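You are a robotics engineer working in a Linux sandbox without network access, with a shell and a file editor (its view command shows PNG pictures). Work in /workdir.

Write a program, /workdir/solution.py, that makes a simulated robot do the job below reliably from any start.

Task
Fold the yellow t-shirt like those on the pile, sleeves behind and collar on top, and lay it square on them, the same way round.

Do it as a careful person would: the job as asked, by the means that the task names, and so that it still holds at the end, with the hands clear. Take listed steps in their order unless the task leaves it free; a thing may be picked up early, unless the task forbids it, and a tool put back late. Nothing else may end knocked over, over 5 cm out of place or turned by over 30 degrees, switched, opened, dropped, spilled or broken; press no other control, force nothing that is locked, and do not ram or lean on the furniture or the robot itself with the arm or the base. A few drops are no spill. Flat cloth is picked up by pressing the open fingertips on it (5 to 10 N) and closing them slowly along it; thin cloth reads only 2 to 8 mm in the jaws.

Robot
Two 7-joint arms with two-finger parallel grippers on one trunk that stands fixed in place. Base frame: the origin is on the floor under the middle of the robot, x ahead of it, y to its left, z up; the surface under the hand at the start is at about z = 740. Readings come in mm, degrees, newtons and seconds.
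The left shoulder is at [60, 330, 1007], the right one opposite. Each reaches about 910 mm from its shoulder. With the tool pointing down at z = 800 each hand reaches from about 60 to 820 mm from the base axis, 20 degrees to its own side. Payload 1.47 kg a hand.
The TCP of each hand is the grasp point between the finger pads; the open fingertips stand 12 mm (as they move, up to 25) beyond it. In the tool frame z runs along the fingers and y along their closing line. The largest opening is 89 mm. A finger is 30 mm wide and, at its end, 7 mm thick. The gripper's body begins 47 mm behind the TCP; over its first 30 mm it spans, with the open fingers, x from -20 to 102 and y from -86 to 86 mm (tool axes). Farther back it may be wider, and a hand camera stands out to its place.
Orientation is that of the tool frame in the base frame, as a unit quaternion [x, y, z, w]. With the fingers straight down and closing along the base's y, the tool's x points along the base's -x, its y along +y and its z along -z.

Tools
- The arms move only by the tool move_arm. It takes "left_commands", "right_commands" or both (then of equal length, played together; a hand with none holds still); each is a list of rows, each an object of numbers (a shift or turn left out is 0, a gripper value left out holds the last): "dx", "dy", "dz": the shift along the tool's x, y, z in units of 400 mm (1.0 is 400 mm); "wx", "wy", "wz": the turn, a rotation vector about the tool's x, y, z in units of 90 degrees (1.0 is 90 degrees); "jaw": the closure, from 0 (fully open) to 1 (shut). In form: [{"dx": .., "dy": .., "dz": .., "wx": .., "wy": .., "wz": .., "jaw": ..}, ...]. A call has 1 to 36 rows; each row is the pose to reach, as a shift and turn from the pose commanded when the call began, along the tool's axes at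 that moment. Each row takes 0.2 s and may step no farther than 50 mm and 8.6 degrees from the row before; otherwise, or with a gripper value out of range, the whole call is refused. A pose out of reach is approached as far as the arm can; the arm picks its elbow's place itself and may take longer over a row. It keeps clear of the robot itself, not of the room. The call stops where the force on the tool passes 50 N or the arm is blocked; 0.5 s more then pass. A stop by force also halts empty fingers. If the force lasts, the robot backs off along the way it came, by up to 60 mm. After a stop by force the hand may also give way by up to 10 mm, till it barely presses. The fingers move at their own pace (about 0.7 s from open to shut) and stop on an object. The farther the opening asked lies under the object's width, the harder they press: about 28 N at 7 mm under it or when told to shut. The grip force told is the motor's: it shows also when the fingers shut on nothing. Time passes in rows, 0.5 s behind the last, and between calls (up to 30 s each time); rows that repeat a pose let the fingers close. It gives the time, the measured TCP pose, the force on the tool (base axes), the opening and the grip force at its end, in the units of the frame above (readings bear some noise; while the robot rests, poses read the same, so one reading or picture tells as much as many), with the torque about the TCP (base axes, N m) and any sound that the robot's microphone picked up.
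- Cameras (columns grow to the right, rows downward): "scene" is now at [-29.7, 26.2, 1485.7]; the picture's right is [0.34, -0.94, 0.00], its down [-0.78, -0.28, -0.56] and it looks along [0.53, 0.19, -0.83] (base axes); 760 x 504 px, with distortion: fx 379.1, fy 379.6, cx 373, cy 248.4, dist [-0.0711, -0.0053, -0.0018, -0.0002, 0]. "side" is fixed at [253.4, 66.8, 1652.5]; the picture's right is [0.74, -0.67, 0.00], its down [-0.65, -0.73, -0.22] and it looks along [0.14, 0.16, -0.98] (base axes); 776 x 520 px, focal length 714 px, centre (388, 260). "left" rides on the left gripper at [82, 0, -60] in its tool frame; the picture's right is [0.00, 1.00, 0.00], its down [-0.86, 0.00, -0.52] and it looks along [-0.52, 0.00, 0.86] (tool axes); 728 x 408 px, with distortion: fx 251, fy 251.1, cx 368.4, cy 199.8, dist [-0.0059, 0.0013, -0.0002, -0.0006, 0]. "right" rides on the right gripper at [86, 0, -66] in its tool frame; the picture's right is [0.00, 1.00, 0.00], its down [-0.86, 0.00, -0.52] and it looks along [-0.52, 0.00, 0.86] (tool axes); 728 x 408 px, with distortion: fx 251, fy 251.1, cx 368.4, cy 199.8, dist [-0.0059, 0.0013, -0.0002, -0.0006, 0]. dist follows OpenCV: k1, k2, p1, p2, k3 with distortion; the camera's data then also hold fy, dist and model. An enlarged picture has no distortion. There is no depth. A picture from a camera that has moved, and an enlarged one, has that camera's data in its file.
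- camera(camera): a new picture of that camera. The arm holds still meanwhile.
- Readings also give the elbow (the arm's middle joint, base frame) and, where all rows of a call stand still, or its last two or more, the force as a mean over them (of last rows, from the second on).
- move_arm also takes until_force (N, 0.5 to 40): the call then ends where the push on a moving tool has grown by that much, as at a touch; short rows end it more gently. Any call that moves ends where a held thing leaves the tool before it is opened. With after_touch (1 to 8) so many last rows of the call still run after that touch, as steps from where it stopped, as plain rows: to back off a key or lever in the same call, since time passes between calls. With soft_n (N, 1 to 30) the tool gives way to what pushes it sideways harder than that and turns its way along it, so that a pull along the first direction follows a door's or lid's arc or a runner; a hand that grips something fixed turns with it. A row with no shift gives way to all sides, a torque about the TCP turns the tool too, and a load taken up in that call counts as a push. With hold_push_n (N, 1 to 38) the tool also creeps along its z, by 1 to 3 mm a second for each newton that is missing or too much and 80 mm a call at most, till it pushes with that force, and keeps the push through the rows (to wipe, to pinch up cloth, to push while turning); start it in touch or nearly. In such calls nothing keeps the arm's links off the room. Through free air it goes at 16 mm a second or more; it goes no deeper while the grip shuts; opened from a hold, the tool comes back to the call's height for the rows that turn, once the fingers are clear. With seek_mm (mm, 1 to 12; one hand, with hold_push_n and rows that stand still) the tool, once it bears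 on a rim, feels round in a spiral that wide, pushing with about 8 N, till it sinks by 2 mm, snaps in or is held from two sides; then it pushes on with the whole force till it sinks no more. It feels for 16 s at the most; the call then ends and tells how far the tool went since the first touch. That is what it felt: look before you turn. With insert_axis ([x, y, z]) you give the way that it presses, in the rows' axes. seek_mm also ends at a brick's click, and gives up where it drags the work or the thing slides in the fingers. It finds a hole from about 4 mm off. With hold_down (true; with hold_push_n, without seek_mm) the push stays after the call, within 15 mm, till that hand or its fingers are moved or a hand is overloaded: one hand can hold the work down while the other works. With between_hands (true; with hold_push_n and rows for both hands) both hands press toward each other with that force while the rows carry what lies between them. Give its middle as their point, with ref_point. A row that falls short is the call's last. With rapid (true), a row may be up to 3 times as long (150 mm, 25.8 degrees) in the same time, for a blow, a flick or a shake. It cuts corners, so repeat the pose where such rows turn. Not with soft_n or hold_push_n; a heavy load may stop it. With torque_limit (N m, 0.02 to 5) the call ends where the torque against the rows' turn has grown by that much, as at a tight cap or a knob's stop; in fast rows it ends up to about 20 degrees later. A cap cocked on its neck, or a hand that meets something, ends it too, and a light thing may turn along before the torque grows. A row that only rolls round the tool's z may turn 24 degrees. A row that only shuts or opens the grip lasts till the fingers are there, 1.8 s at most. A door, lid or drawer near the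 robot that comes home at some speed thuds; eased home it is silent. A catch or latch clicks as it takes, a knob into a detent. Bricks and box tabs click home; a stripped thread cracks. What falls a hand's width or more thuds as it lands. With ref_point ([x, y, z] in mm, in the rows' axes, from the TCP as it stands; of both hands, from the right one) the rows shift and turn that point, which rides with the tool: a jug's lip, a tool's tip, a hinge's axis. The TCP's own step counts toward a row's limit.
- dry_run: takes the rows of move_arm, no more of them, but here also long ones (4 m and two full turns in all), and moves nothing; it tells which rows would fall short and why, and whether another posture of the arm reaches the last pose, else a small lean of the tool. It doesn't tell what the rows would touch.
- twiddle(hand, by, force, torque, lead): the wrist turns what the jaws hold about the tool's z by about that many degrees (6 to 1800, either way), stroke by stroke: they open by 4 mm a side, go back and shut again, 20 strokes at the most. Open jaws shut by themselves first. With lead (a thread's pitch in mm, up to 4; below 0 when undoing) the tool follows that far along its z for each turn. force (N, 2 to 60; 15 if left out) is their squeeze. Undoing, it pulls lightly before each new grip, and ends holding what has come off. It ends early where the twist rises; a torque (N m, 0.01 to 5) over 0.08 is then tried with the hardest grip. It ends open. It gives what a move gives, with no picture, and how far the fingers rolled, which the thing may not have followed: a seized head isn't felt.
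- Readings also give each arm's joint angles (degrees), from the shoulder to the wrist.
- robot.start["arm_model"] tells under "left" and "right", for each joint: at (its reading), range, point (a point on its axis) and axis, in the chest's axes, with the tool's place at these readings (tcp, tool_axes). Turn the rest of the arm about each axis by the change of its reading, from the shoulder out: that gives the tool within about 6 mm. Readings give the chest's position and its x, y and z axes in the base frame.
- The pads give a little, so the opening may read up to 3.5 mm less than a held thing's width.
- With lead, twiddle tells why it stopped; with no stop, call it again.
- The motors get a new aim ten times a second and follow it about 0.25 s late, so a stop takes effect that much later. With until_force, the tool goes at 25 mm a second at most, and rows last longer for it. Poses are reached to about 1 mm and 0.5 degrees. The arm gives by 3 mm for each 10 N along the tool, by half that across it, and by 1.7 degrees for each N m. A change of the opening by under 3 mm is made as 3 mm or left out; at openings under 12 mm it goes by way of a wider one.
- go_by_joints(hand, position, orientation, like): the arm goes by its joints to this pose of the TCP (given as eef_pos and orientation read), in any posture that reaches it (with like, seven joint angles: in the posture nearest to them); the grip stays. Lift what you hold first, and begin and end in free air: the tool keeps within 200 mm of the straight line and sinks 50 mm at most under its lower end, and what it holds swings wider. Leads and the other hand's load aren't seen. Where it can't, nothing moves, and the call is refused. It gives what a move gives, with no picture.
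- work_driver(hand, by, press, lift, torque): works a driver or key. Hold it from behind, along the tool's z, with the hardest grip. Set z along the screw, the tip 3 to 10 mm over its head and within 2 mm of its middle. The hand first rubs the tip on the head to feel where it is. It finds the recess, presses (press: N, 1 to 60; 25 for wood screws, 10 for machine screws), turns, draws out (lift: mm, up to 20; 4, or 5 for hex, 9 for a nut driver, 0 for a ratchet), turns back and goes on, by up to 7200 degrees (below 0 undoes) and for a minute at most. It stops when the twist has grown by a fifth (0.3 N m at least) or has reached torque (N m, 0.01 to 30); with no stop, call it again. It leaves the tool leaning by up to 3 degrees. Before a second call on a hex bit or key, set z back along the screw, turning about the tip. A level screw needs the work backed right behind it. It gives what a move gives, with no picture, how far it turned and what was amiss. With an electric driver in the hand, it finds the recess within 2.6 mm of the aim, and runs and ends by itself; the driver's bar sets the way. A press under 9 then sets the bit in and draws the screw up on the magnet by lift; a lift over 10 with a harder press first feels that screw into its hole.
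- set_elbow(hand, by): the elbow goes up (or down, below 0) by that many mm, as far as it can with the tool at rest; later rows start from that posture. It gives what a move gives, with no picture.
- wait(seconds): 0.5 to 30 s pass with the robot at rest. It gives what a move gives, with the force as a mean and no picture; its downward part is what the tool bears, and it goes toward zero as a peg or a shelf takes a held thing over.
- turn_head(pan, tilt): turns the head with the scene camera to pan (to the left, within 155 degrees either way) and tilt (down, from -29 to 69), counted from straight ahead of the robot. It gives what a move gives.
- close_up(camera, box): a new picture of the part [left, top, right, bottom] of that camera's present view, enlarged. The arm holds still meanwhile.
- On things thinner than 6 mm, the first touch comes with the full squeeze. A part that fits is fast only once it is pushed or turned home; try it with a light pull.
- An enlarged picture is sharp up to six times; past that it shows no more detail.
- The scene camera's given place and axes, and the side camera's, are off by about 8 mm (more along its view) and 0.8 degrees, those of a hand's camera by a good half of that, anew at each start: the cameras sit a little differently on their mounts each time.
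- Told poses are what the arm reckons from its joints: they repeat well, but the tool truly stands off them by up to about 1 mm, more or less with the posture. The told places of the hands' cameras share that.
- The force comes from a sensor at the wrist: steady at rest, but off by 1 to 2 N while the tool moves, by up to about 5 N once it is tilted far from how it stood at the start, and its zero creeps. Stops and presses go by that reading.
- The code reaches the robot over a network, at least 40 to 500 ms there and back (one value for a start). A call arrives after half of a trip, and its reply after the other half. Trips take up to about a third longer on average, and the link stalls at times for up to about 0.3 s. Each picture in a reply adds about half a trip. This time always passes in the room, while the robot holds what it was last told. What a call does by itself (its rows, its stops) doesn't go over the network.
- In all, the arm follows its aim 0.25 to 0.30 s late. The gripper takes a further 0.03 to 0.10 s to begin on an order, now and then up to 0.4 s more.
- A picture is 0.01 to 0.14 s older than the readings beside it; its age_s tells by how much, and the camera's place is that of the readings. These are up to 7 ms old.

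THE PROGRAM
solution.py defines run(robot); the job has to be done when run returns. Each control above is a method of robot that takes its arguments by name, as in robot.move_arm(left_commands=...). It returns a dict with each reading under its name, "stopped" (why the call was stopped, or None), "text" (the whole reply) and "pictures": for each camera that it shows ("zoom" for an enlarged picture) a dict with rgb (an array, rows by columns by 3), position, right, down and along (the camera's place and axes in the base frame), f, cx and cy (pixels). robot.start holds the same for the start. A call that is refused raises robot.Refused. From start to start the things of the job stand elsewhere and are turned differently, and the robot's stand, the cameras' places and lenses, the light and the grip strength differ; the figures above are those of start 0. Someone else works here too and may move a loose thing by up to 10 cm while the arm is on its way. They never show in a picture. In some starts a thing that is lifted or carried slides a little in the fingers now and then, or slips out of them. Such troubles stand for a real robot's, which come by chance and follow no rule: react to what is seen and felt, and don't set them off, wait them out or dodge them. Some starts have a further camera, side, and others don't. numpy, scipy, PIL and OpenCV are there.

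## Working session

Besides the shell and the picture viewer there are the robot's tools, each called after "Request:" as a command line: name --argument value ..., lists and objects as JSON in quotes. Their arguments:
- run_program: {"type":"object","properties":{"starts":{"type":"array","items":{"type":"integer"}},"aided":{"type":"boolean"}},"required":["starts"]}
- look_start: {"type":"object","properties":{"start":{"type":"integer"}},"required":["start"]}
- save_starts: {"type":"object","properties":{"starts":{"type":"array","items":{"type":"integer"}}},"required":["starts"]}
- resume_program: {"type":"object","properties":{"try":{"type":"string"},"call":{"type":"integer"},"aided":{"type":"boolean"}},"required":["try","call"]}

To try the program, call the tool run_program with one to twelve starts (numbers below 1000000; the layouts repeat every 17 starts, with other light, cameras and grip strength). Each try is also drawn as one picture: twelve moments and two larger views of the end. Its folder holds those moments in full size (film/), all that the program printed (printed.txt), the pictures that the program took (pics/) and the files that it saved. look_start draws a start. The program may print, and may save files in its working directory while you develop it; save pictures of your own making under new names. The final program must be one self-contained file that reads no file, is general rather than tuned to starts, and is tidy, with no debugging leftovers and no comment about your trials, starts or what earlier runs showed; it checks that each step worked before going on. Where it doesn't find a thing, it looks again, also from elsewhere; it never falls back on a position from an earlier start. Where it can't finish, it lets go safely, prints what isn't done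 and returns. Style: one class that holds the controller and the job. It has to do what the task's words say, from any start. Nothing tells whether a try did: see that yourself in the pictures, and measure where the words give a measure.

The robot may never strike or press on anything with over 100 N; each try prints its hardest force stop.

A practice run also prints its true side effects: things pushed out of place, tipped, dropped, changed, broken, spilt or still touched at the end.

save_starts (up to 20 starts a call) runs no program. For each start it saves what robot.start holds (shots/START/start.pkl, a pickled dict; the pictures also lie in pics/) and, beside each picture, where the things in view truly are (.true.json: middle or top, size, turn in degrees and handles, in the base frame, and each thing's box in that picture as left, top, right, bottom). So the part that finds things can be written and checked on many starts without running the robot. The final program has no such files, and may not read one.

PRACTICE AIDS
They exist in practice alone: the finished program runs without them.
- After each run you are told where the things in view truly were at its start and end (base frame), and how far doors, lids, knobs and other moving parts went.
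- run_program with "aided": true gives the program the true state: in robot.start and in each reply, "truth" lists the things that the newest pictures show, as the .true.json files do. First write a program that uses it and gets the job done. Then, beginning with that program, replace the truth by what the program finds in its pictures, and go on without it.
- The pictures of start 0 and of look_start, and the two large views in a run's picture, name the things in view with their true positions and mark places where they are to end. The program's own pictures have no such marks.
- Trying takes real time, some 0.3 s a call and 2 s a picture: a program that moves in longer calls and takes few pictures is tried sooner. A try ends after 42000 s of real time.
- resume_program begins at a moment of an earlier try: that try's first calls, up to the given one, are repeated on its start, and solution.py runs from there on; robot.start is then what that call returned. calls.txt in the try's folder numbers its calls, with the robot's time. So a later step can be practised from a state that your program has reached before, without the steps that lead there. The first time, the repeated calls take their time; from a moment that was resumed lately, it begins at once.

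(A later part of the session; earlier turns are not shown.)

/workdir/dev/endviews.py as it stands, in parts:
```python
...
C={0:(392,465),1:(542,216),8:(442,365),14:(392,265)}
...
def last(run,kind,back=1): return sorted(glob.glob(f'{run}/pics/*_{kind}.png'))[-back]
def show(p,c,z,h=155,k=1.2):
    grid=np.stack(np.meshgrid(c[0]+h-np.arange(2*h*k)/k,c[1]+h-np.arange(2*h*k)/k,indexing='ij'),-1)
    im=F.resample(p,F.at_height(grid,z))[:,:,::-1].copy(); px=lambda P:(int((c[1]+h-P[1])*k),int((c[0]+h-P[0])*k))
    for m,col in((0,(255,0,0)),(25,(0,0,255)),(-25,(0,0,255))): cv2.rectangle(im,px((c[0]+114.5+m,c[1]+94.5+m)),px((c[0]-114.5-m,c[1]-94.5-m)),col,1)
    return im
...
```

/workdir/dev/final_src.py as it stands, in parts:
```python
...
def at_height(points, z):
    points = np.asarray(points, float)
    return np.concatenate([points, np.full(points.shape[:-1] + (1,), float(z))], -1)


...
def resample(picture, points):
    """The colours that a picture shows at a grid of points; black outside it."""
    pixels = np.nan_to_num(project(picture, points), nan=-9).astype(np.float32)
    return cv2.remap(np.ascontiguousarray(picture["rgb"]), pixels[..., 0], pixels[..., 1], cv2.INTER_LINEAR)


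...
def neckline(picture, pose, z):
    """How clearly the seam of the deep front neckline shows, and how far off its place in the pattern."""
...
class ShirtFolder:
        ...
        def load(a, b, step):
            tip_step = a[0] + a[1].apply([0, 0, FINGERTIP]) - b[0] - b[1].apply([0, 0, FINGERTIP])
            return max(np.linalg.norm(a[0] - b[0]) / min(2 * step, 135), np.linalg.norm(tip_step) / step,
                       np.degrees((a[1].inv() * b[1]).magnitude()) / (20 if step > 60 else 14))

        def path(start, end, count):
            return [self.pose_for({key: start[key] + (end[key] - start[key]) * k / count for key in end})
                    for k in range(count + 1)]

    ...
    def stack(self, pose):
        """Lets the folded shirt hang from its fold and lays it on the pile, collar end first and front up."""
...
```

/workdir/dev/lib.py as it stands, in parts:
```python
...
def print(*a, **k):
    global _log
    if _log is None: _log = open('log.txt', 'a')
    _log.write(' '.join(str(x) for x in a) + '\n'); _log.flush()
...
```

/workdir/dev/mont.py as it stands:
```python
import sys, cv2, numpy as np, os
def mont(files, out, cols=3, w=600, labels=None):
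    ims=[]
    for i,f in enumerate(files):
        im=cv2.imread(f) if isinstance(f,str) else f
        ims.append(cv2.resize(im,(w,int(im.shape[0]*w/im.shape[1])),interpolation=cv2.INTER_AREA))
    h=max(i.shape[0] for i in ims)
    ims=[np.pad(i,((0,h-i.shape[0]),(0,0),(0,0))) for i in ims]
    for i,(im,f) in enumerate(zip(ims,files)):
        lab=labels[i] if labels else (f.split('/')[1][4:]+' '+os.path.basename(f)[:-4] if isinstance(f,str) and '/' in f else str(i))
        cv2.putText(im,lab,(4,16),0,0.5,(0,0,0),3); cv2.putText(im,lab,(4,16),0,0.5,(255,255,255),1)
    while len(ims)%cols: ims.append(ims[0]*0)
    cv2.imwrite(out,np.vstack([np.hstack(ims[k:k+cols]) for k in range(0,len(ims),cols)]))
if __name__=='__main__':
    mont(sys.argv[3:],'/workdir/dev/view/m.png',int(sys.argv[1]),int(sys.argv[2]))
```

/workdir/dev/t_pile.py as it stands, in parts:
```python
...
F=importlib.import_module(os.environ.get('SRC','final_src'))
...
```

View /workdir/dev/view/m.png

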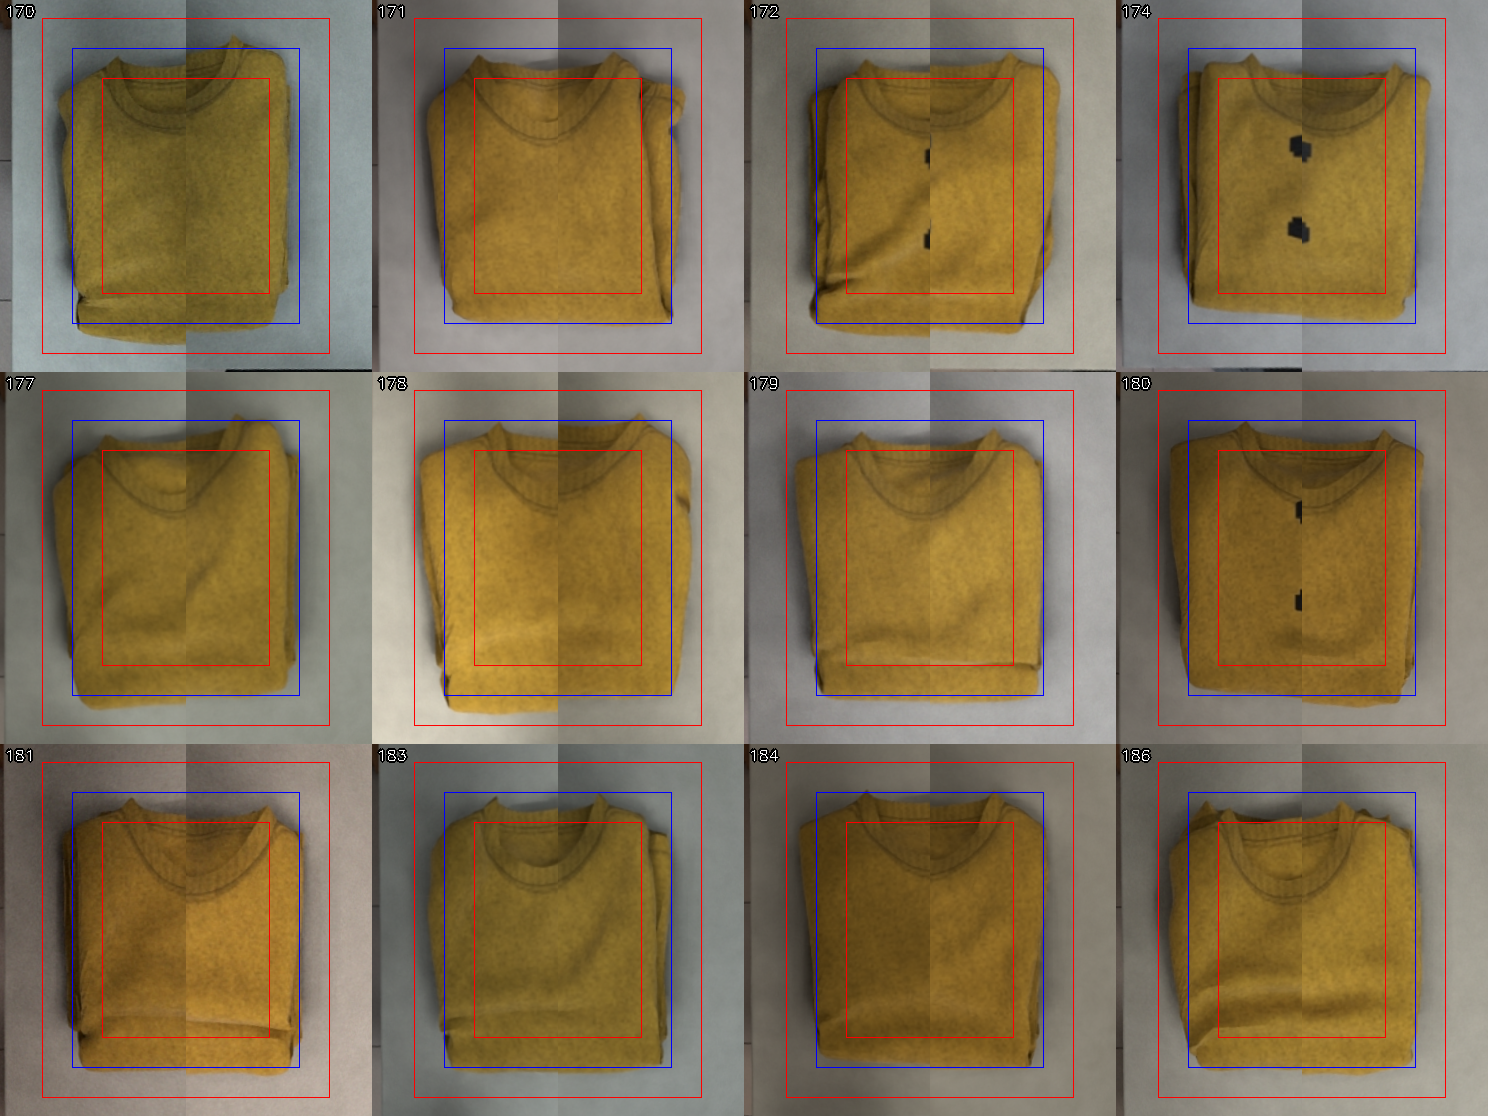

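View /workdir/dev/view/m2.png

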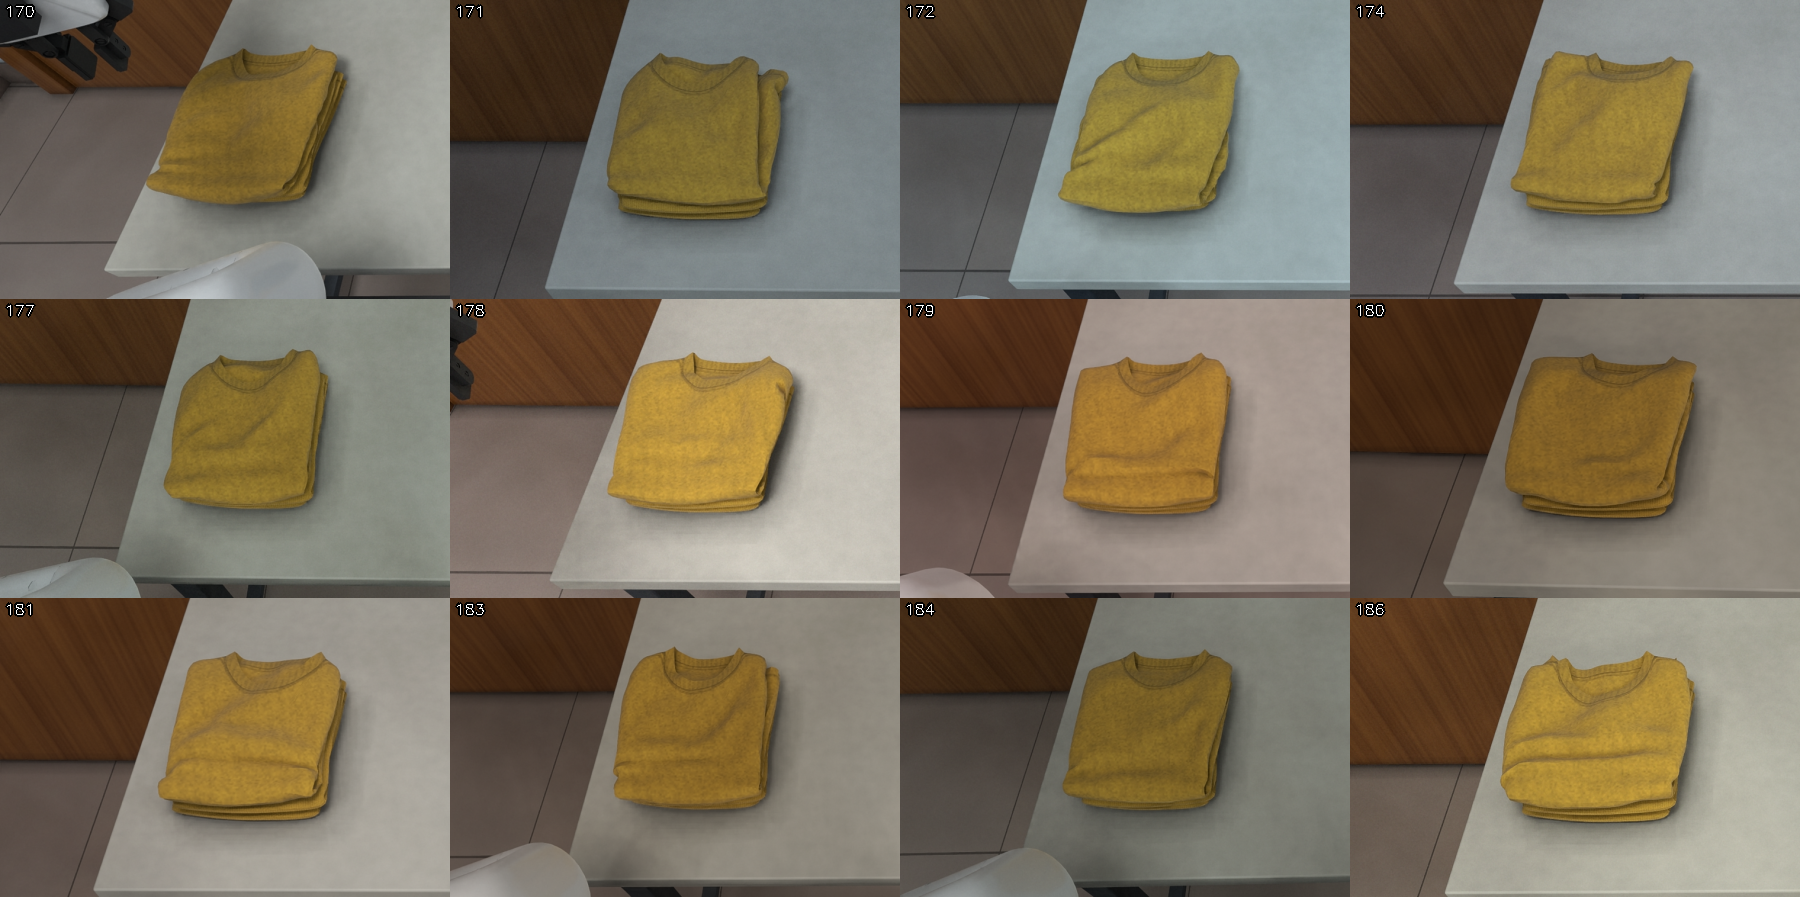

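```bash
cd /workdir && cat > dev/necks.py <<'EOF'
import sys,glob; sys.path.insert(0,'/workdir/dev')
from endviews import *
ims=[];ls=[]
for run in sorted(sum([glob.glob(a) for a in sys.argv[1:]],[])):
    n=int(run.split('start')[1]); c=np.array(C[n%17],float); pile=np.r_[c+[105,1.8],1.0]
    P=sorted(glob.glob(run+'/pics/*.png')); kinds=[p.split('_')[-1][:-4] for p in P]
    for i in range(3,len(P)-1):
        if kinds[i-1]=='left' and kinds[i]=='zoom' and kinds[i+1]=='zoom' and kinds[i-2]=='left':
            s,sh=F.neckline(load(P[i+1]),pile,806)
            if s<0.015: continue
            w=[F.neckline(load(P[j]),pile,800) for j in (i-2,i-1)]
            print(n,os.path.basename(P[i+1]),'head %.3f'%s,sh,' wrist',*['%.3f %s'%x for x in w])
            a,b=show(load(P[i-2]),c,798),show(load(P[i-1]),c,798); h=a.shape[1]//2
            ims+=[np.hstack([a[:,:h],b[:,h:]]),show(load(P[i+1]),c,806)]; ls+=[f'{n} {os.path.basename(P[i+1])[:3]}','head']
mont(ims[:12],'dev/view/m.png',4,372,ls[:12])
EOF
python3 dev/necks.py 'runs/028_*'; python3 dev/necks.py runs/028_start170 runs/028_start174 >/dev/null
```

```text
170 101_zoom.png head 0.065 [-20  24]  wrist 0.080 [-44  16] 0.074 [ 2 -2]
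170 140_zoom.png head 0.055 [-22  -8]  wrist 0.080 [-44  19] 0.078 [-22 -17]
170 335_zoom.png head 0.067 [-20  24]  wrist 0.080 [-44  19] 0.072 [ 4 -1]
170 354_zoom.png head 0.052 [ -8 -10]  wrist 0.080 [-44  17] 0.080 [28 -5]
171 093_zoom.png head 0.028 [-22   4]  wrist 0.080 [-44   9] 0.080 [34 11]
171 115_zoom.png head 0.068 [ 4 13]  wrist 0.080 [-44   4] 0.080 [ 2 -4]
172 092_zoom.png head 0.025 [-12  -4]  wrist 0.080 [-44  12] 0.080 [-4  1]
172 130_zoom.png head 0.063 [-26   6]  wrist 0.080 [-44  -7] 0.080 [30  8]
174 084_zoom.png head 0.064 [ 0 -3]  wrist 0.080 [-44 -24] 0.080 [-8  4]
174 272_zoom.png head 0.062 [-2 -2]  wrist 0.080 [-44 -23] 0.080 [-14   5]
177 105_zoom.png head 0.064 [-6  7]  wrist 0.080 [-44   5] 0.077 [ 28 -11]
177 187_zoom.png head 0.070 [-6  7]  wrist 0.080 [-44   7] 0.080 [44  2]
177 199_zoom.png head 0.063 [ 20 -13]  wrist 0.080 [-44   7] 0.080 [10 -6]
178 094_zoom.png head 0.065 [ 0 -3]  wrist 0.080 [-44  18] 0.080 [44 -8]
178 134_zoom.png head 0.026 [ 12 -24]  wrist 0.080 [-44  21] 0.080 [44 -7]
179 094_zoom.png head 0.069 [8 9]  wrist 0.080 [-44   2] 0.078 [44 10]
179 106_zoom.png head 0.060 [ 8 -7]  wrist 0.080 [-44   3] 0.080 [2 1]
180 085_zoom.png head 0.038 [-4  7]  wrist 0.080 [-44  -4] 0.080 [22 18]
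180 108_zoom.png head 0.064 [-8  7]  wrist 0.080 [-44  -2] 0.080 [22  4]
181 096_zoom.png head 0.063 [18  4]  wrist 0.080 [-44   2] 0.080 [30 11]
181 110_zoom.png head 0.064 [ 14 -21]  wrist 0.080 [-44   3] 0.080 [-16   8]
183 093_zoom.png head 0.070 [-8 16]  wrist 0.080 [-44   4] 0.080 [42  8]
183 113_zoom.png head 0.080 [ 4 -1]  wrist 0.080 [-44   4] 0.080 [ 6 -2]
184 083_zoom.png head 0.072 [ 6 14]  wrist 0.080 [-44   0] 0.080 [42 11]
184 097_zoom.png head 0.069 [ -6 -12]  wrist 0.080 [-44  -3] 0.080 [14 -1]
186 094_zoom.png head 0.069 [ 4 18]  wrist 0.080 [-44  -1] 0.080 [38 10]
186 135_zoom.png head 0.051 [ 8 11]  wrist 0.080 [-44  -2] 0.080 [44 10]
```

View /workdir/dev/view/m.png

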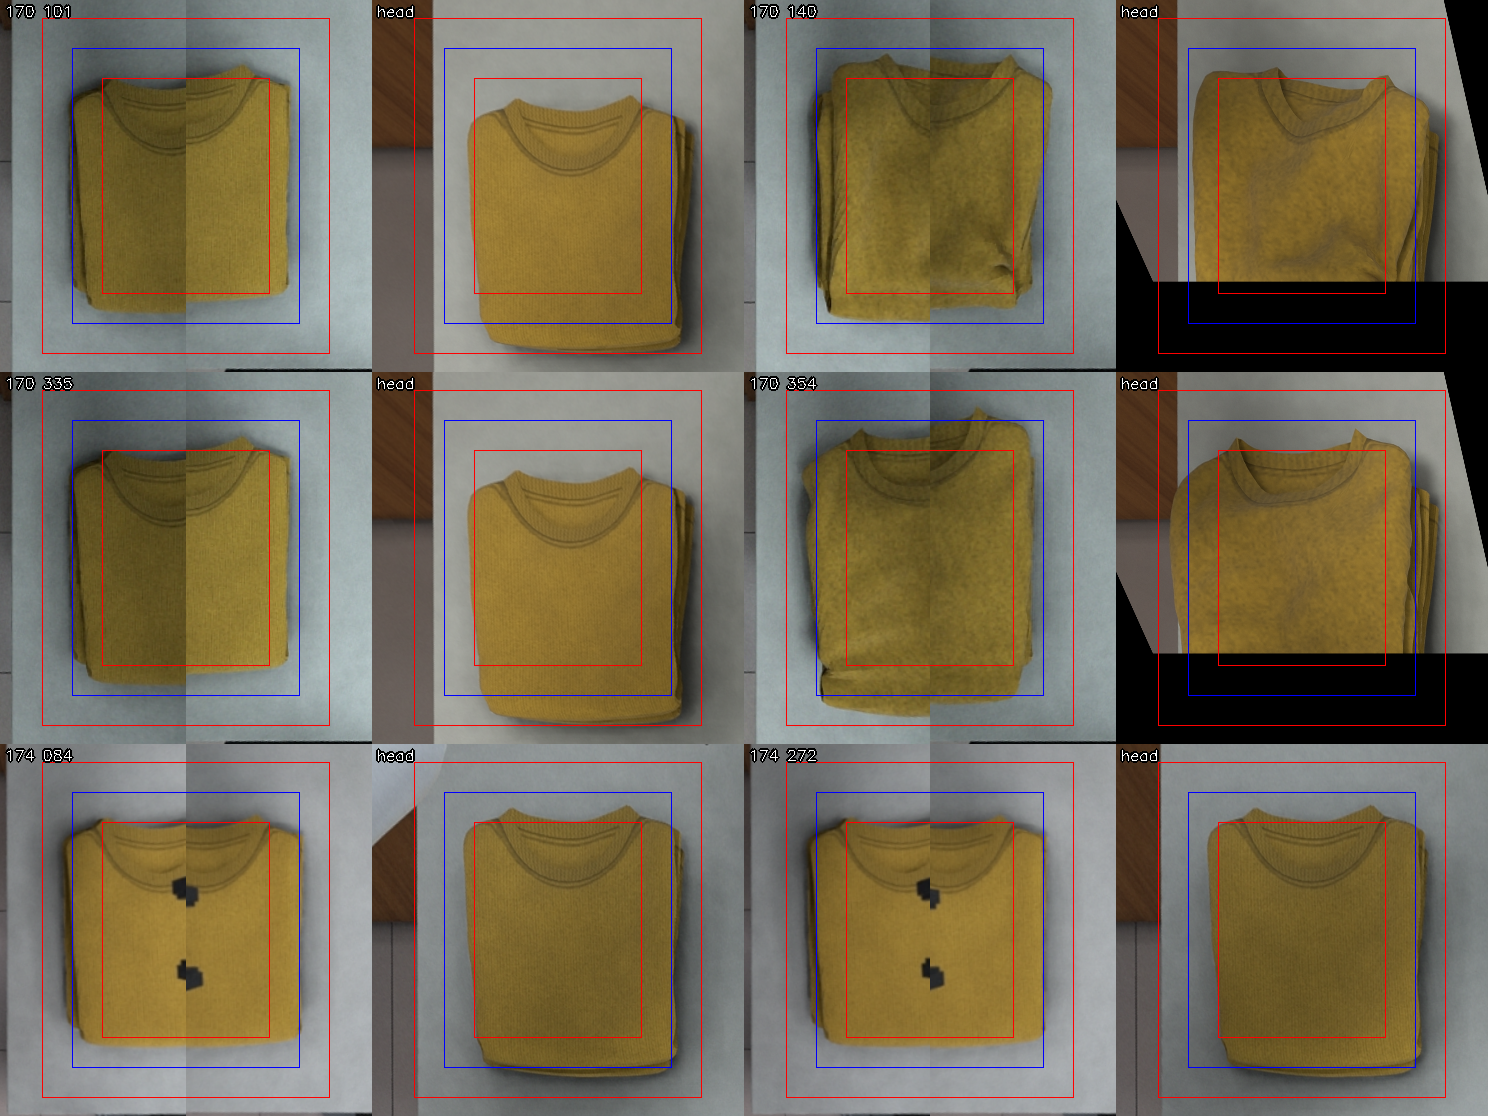

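```bash
cd /workdir && python3 - <<'EOF'
import sys,glob; sys.path.insert(0,'/workdir/dev')
from endviews import *
ims=[];ls=[]
for run in ('runs/028_start174','runs/028_start178'):
    n=int(run.split('start')[1]); c=np.array(C[n%17],float); pile=np.r_[c+[105,1.8],1.0]
    P=sorted(glob.glob(run+'/pics/*.png')); kinds=[p.split('_')[-1][:-4] for p in P]
    for i in range(3,len(P)-1):
        if kinds[i-1]=='left' and kinds[i]=='zoom' and kinds[i+1]=='zoom' and kinds[i-2]=='left':
            s,sh=F.neckline(load(P[i+1]),pile,806)
            if s>0.04: continue
            print(n,P[i+1],s,sh)
            a,b=show(load(P[i-2]),c,798),show(load(P[i-1]),c,798)
            ims+=[a,b,show(load(P[i+1]),c,806),cv2.imread(P[i+1])]; ls+=[f'{n} {os.path.basename(P[i+1])[:3]}','','head','']
mont(ims[:12],'dev/view/m.png',4,420,ls[:12])
EOF
```

```text
174 runs/028_start174/pics/125_zoom.png 0.007134139537811279 [ 6 22]
174 runs/028_start174/pics/292_zoom.png 0.0075092320330441 [-4  6]
178 runs/028_start178/pics/134_zoom.png 0.02587367221713066 [ 12 -24]
```

View /workdir/dev/view/m.png

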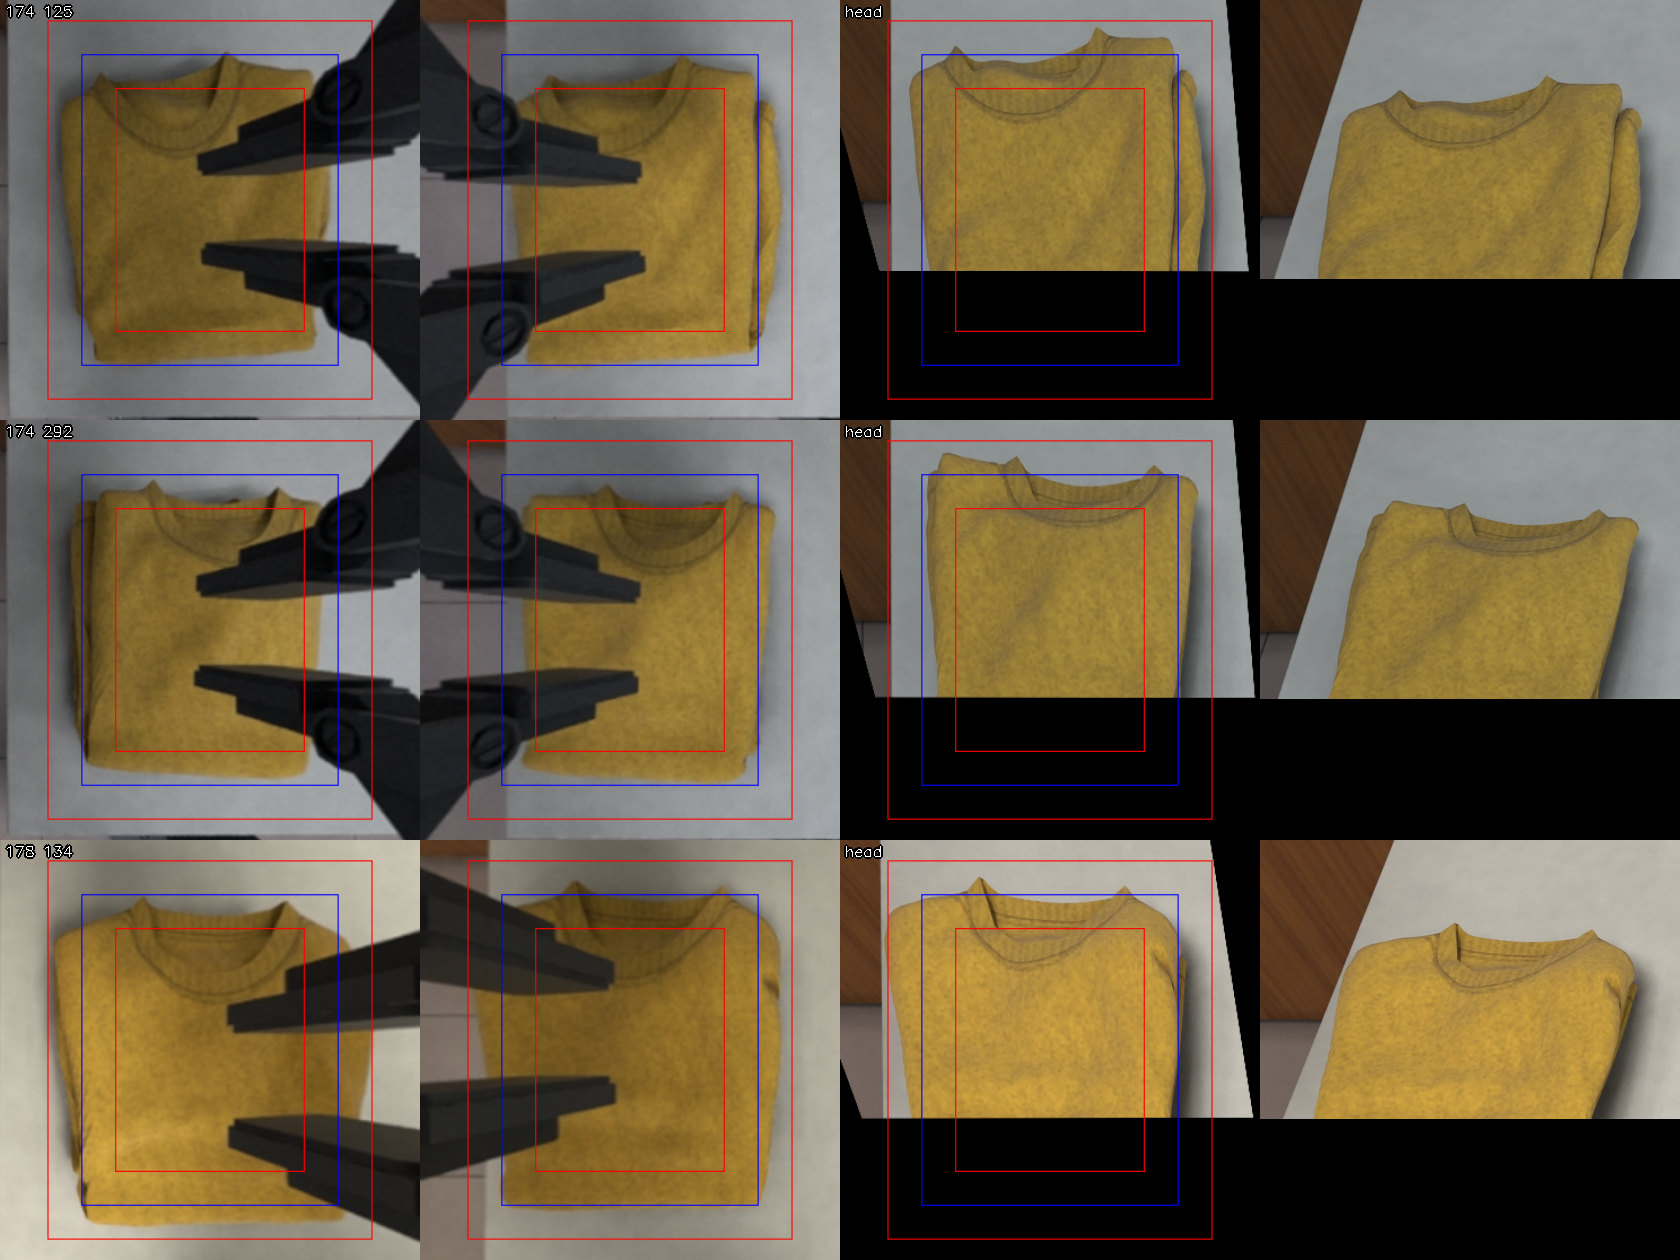

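View /workdir/runs/028_start186/film.png

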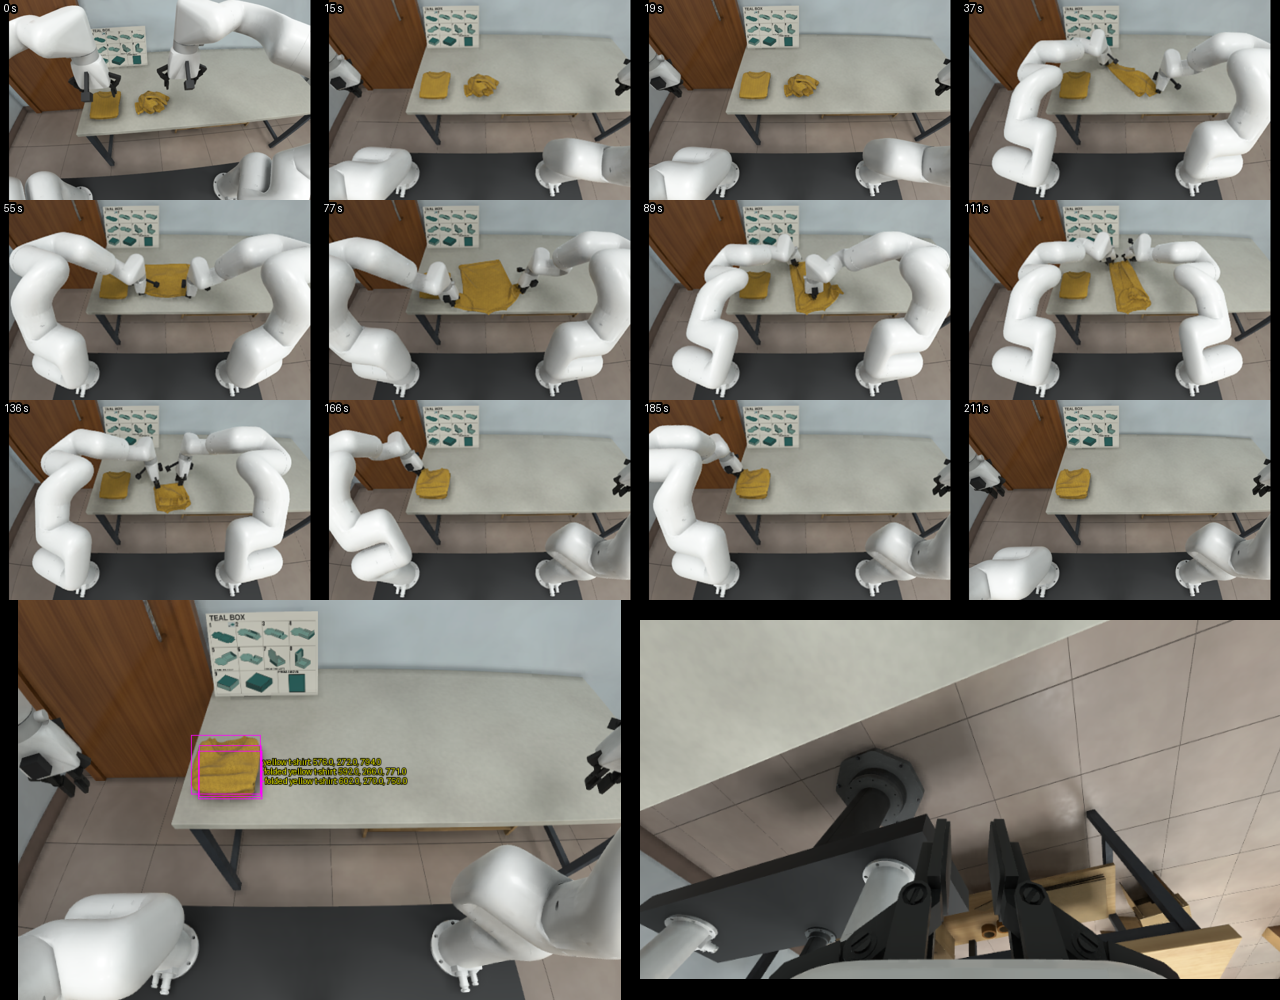

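```bash
cd /workdir && cat dev/seq.py; for r in 177 181 186; do ls runs/028_start$r/pics | grep png | tr '\n' ' '; echo; done
```

```text
import sys,glob,os; sys.path.insert(0,'/workdir/dev')
from endviews import *
ims=[];ls=[]
for n in sys.argv[2:]:
    run=glob.glob(f'runs/*_start{n}')[-1]
    for b in range(int(sys.argv[1]),3,-1):
        f=last(run,'zoom',b); p=load(f)
        k=1.0; grid=np.stack(np.meshgrid(800-np.arange(540*k)/k,300-np.arange(640*k)/k,indexing='ij'),-1)
        ims.append(F.resample(p,F.at_height(grid,748))[...,::-1].copy()); ls.append(f'{n} '+os.path.basename(f)[:3])
mont(ims,'dev/view/m.png',int(sys.argv[1])-3,440,ls)
000_left.png 000_right.png 000_scene.png 000_side.png 005_scene.png 007_zoom.png 008_zoom.png 011_zoom.png 012_zoom.png 014_zoom.png 015_zoom.png 019_scene.png 020_zoom.png 022_scene.png 023_zoom.png 030_zoom.png 038_zoom.png 048_zoom.png 049_zoom.png 053_zoom.png 061_zoom.png 062_zoom.png 065_zoom.png 074_zoom.png 082_zoom.png 088_zoom.png 098_left.png 100_left.png 102_zoom.png 105_zoom.png 111_zoom.png 118_zoom.png 128_zoom.png 136_zoom.png 144_zoom.png 145_zoom.png 149_zoom.png 156_zoom.png 162_zoom.png 169_zoom.png 177_left.png 179_left.png 181_zoom.png 187_zoom.png 193_left.png 196_left.png 198_zoom.png 199_zoom.png 
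000_left.png 000_right.png 000_scene.png 000_side.png 005_scene.png 007_zoom.png 008_zoom.png 010_zoom.png 011_zoom.png 014_zoom.png 015_zoom.png 019_scene.png 020_zoom.png 022_scene.png 023_zoom.png 030_zoom.png 038_zoom.png 048_zoom.png 049_zoom.png 052_zoom.png 061_zoom.png 068_zoom.png 076_zoom.png 085_left.png 087_left.png 091_zoom.png 096_zoom.png 104_left.png 106_left.png 109_zoom.png 110_zoom.png 
000_left.png 000_right.png 000_scene.png 000_side.png 005_scene.png 007_zoom.png 008_zoom.png 010_zoom.png 011_zoom.png 013_zoom.png 014_zoom.png 018_scene.png 019_zoom.png 021_scene.png 022_zoom.png 028_zoom.png 037_zoom.png 047_zoom.png 048_zoom.png 050_zoom.png 059_zoom.png 066_zoom.png 074_zoom.png 083_left.png 086_left.png 089_zoom.png 094_zoom.png 102_left.png 104_left.png 110_left.png 113_left.png 120_left.png 122_left.png 128_left.png 130_left.png 134_zoom.png 135_zoom.png 
```

```bash
cd /workdir && python3 - <<'EOF'
import sys,glob,os; sys.path.insert(0,'/workdir/dev')
from endviews import *
ims=[];ls=[]
for n,ks in ((177,(74,82,88,102)),(181,(61,68,76,91)),(186,(59,66,74,89))):
    for k in ks:
        p=load(f'runs/028_start{n}/pics/{k:03d}_zoom.png'); x0=800 if n==177 else 960
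        grid=np.stack(np.meshgrid(x0-np.arange(600),230-np.arange(600),indexing='ij'),-1)
        ims.append(F.resample(p,F.at_height(grid,748))[...,::-1].copy()); ls.append(f'{n} {k}')
mont(ims,'dev/view/m.png',4,450,ls)
ims=[cv2.imread(last(f'runs/028_start{n}','zoom',2)) for n in (170,179,181,186)]
mont(ims,'dev/view/m2.png',2,800,['170','179','181','186'])
EOF
```

```text
(no output)
```

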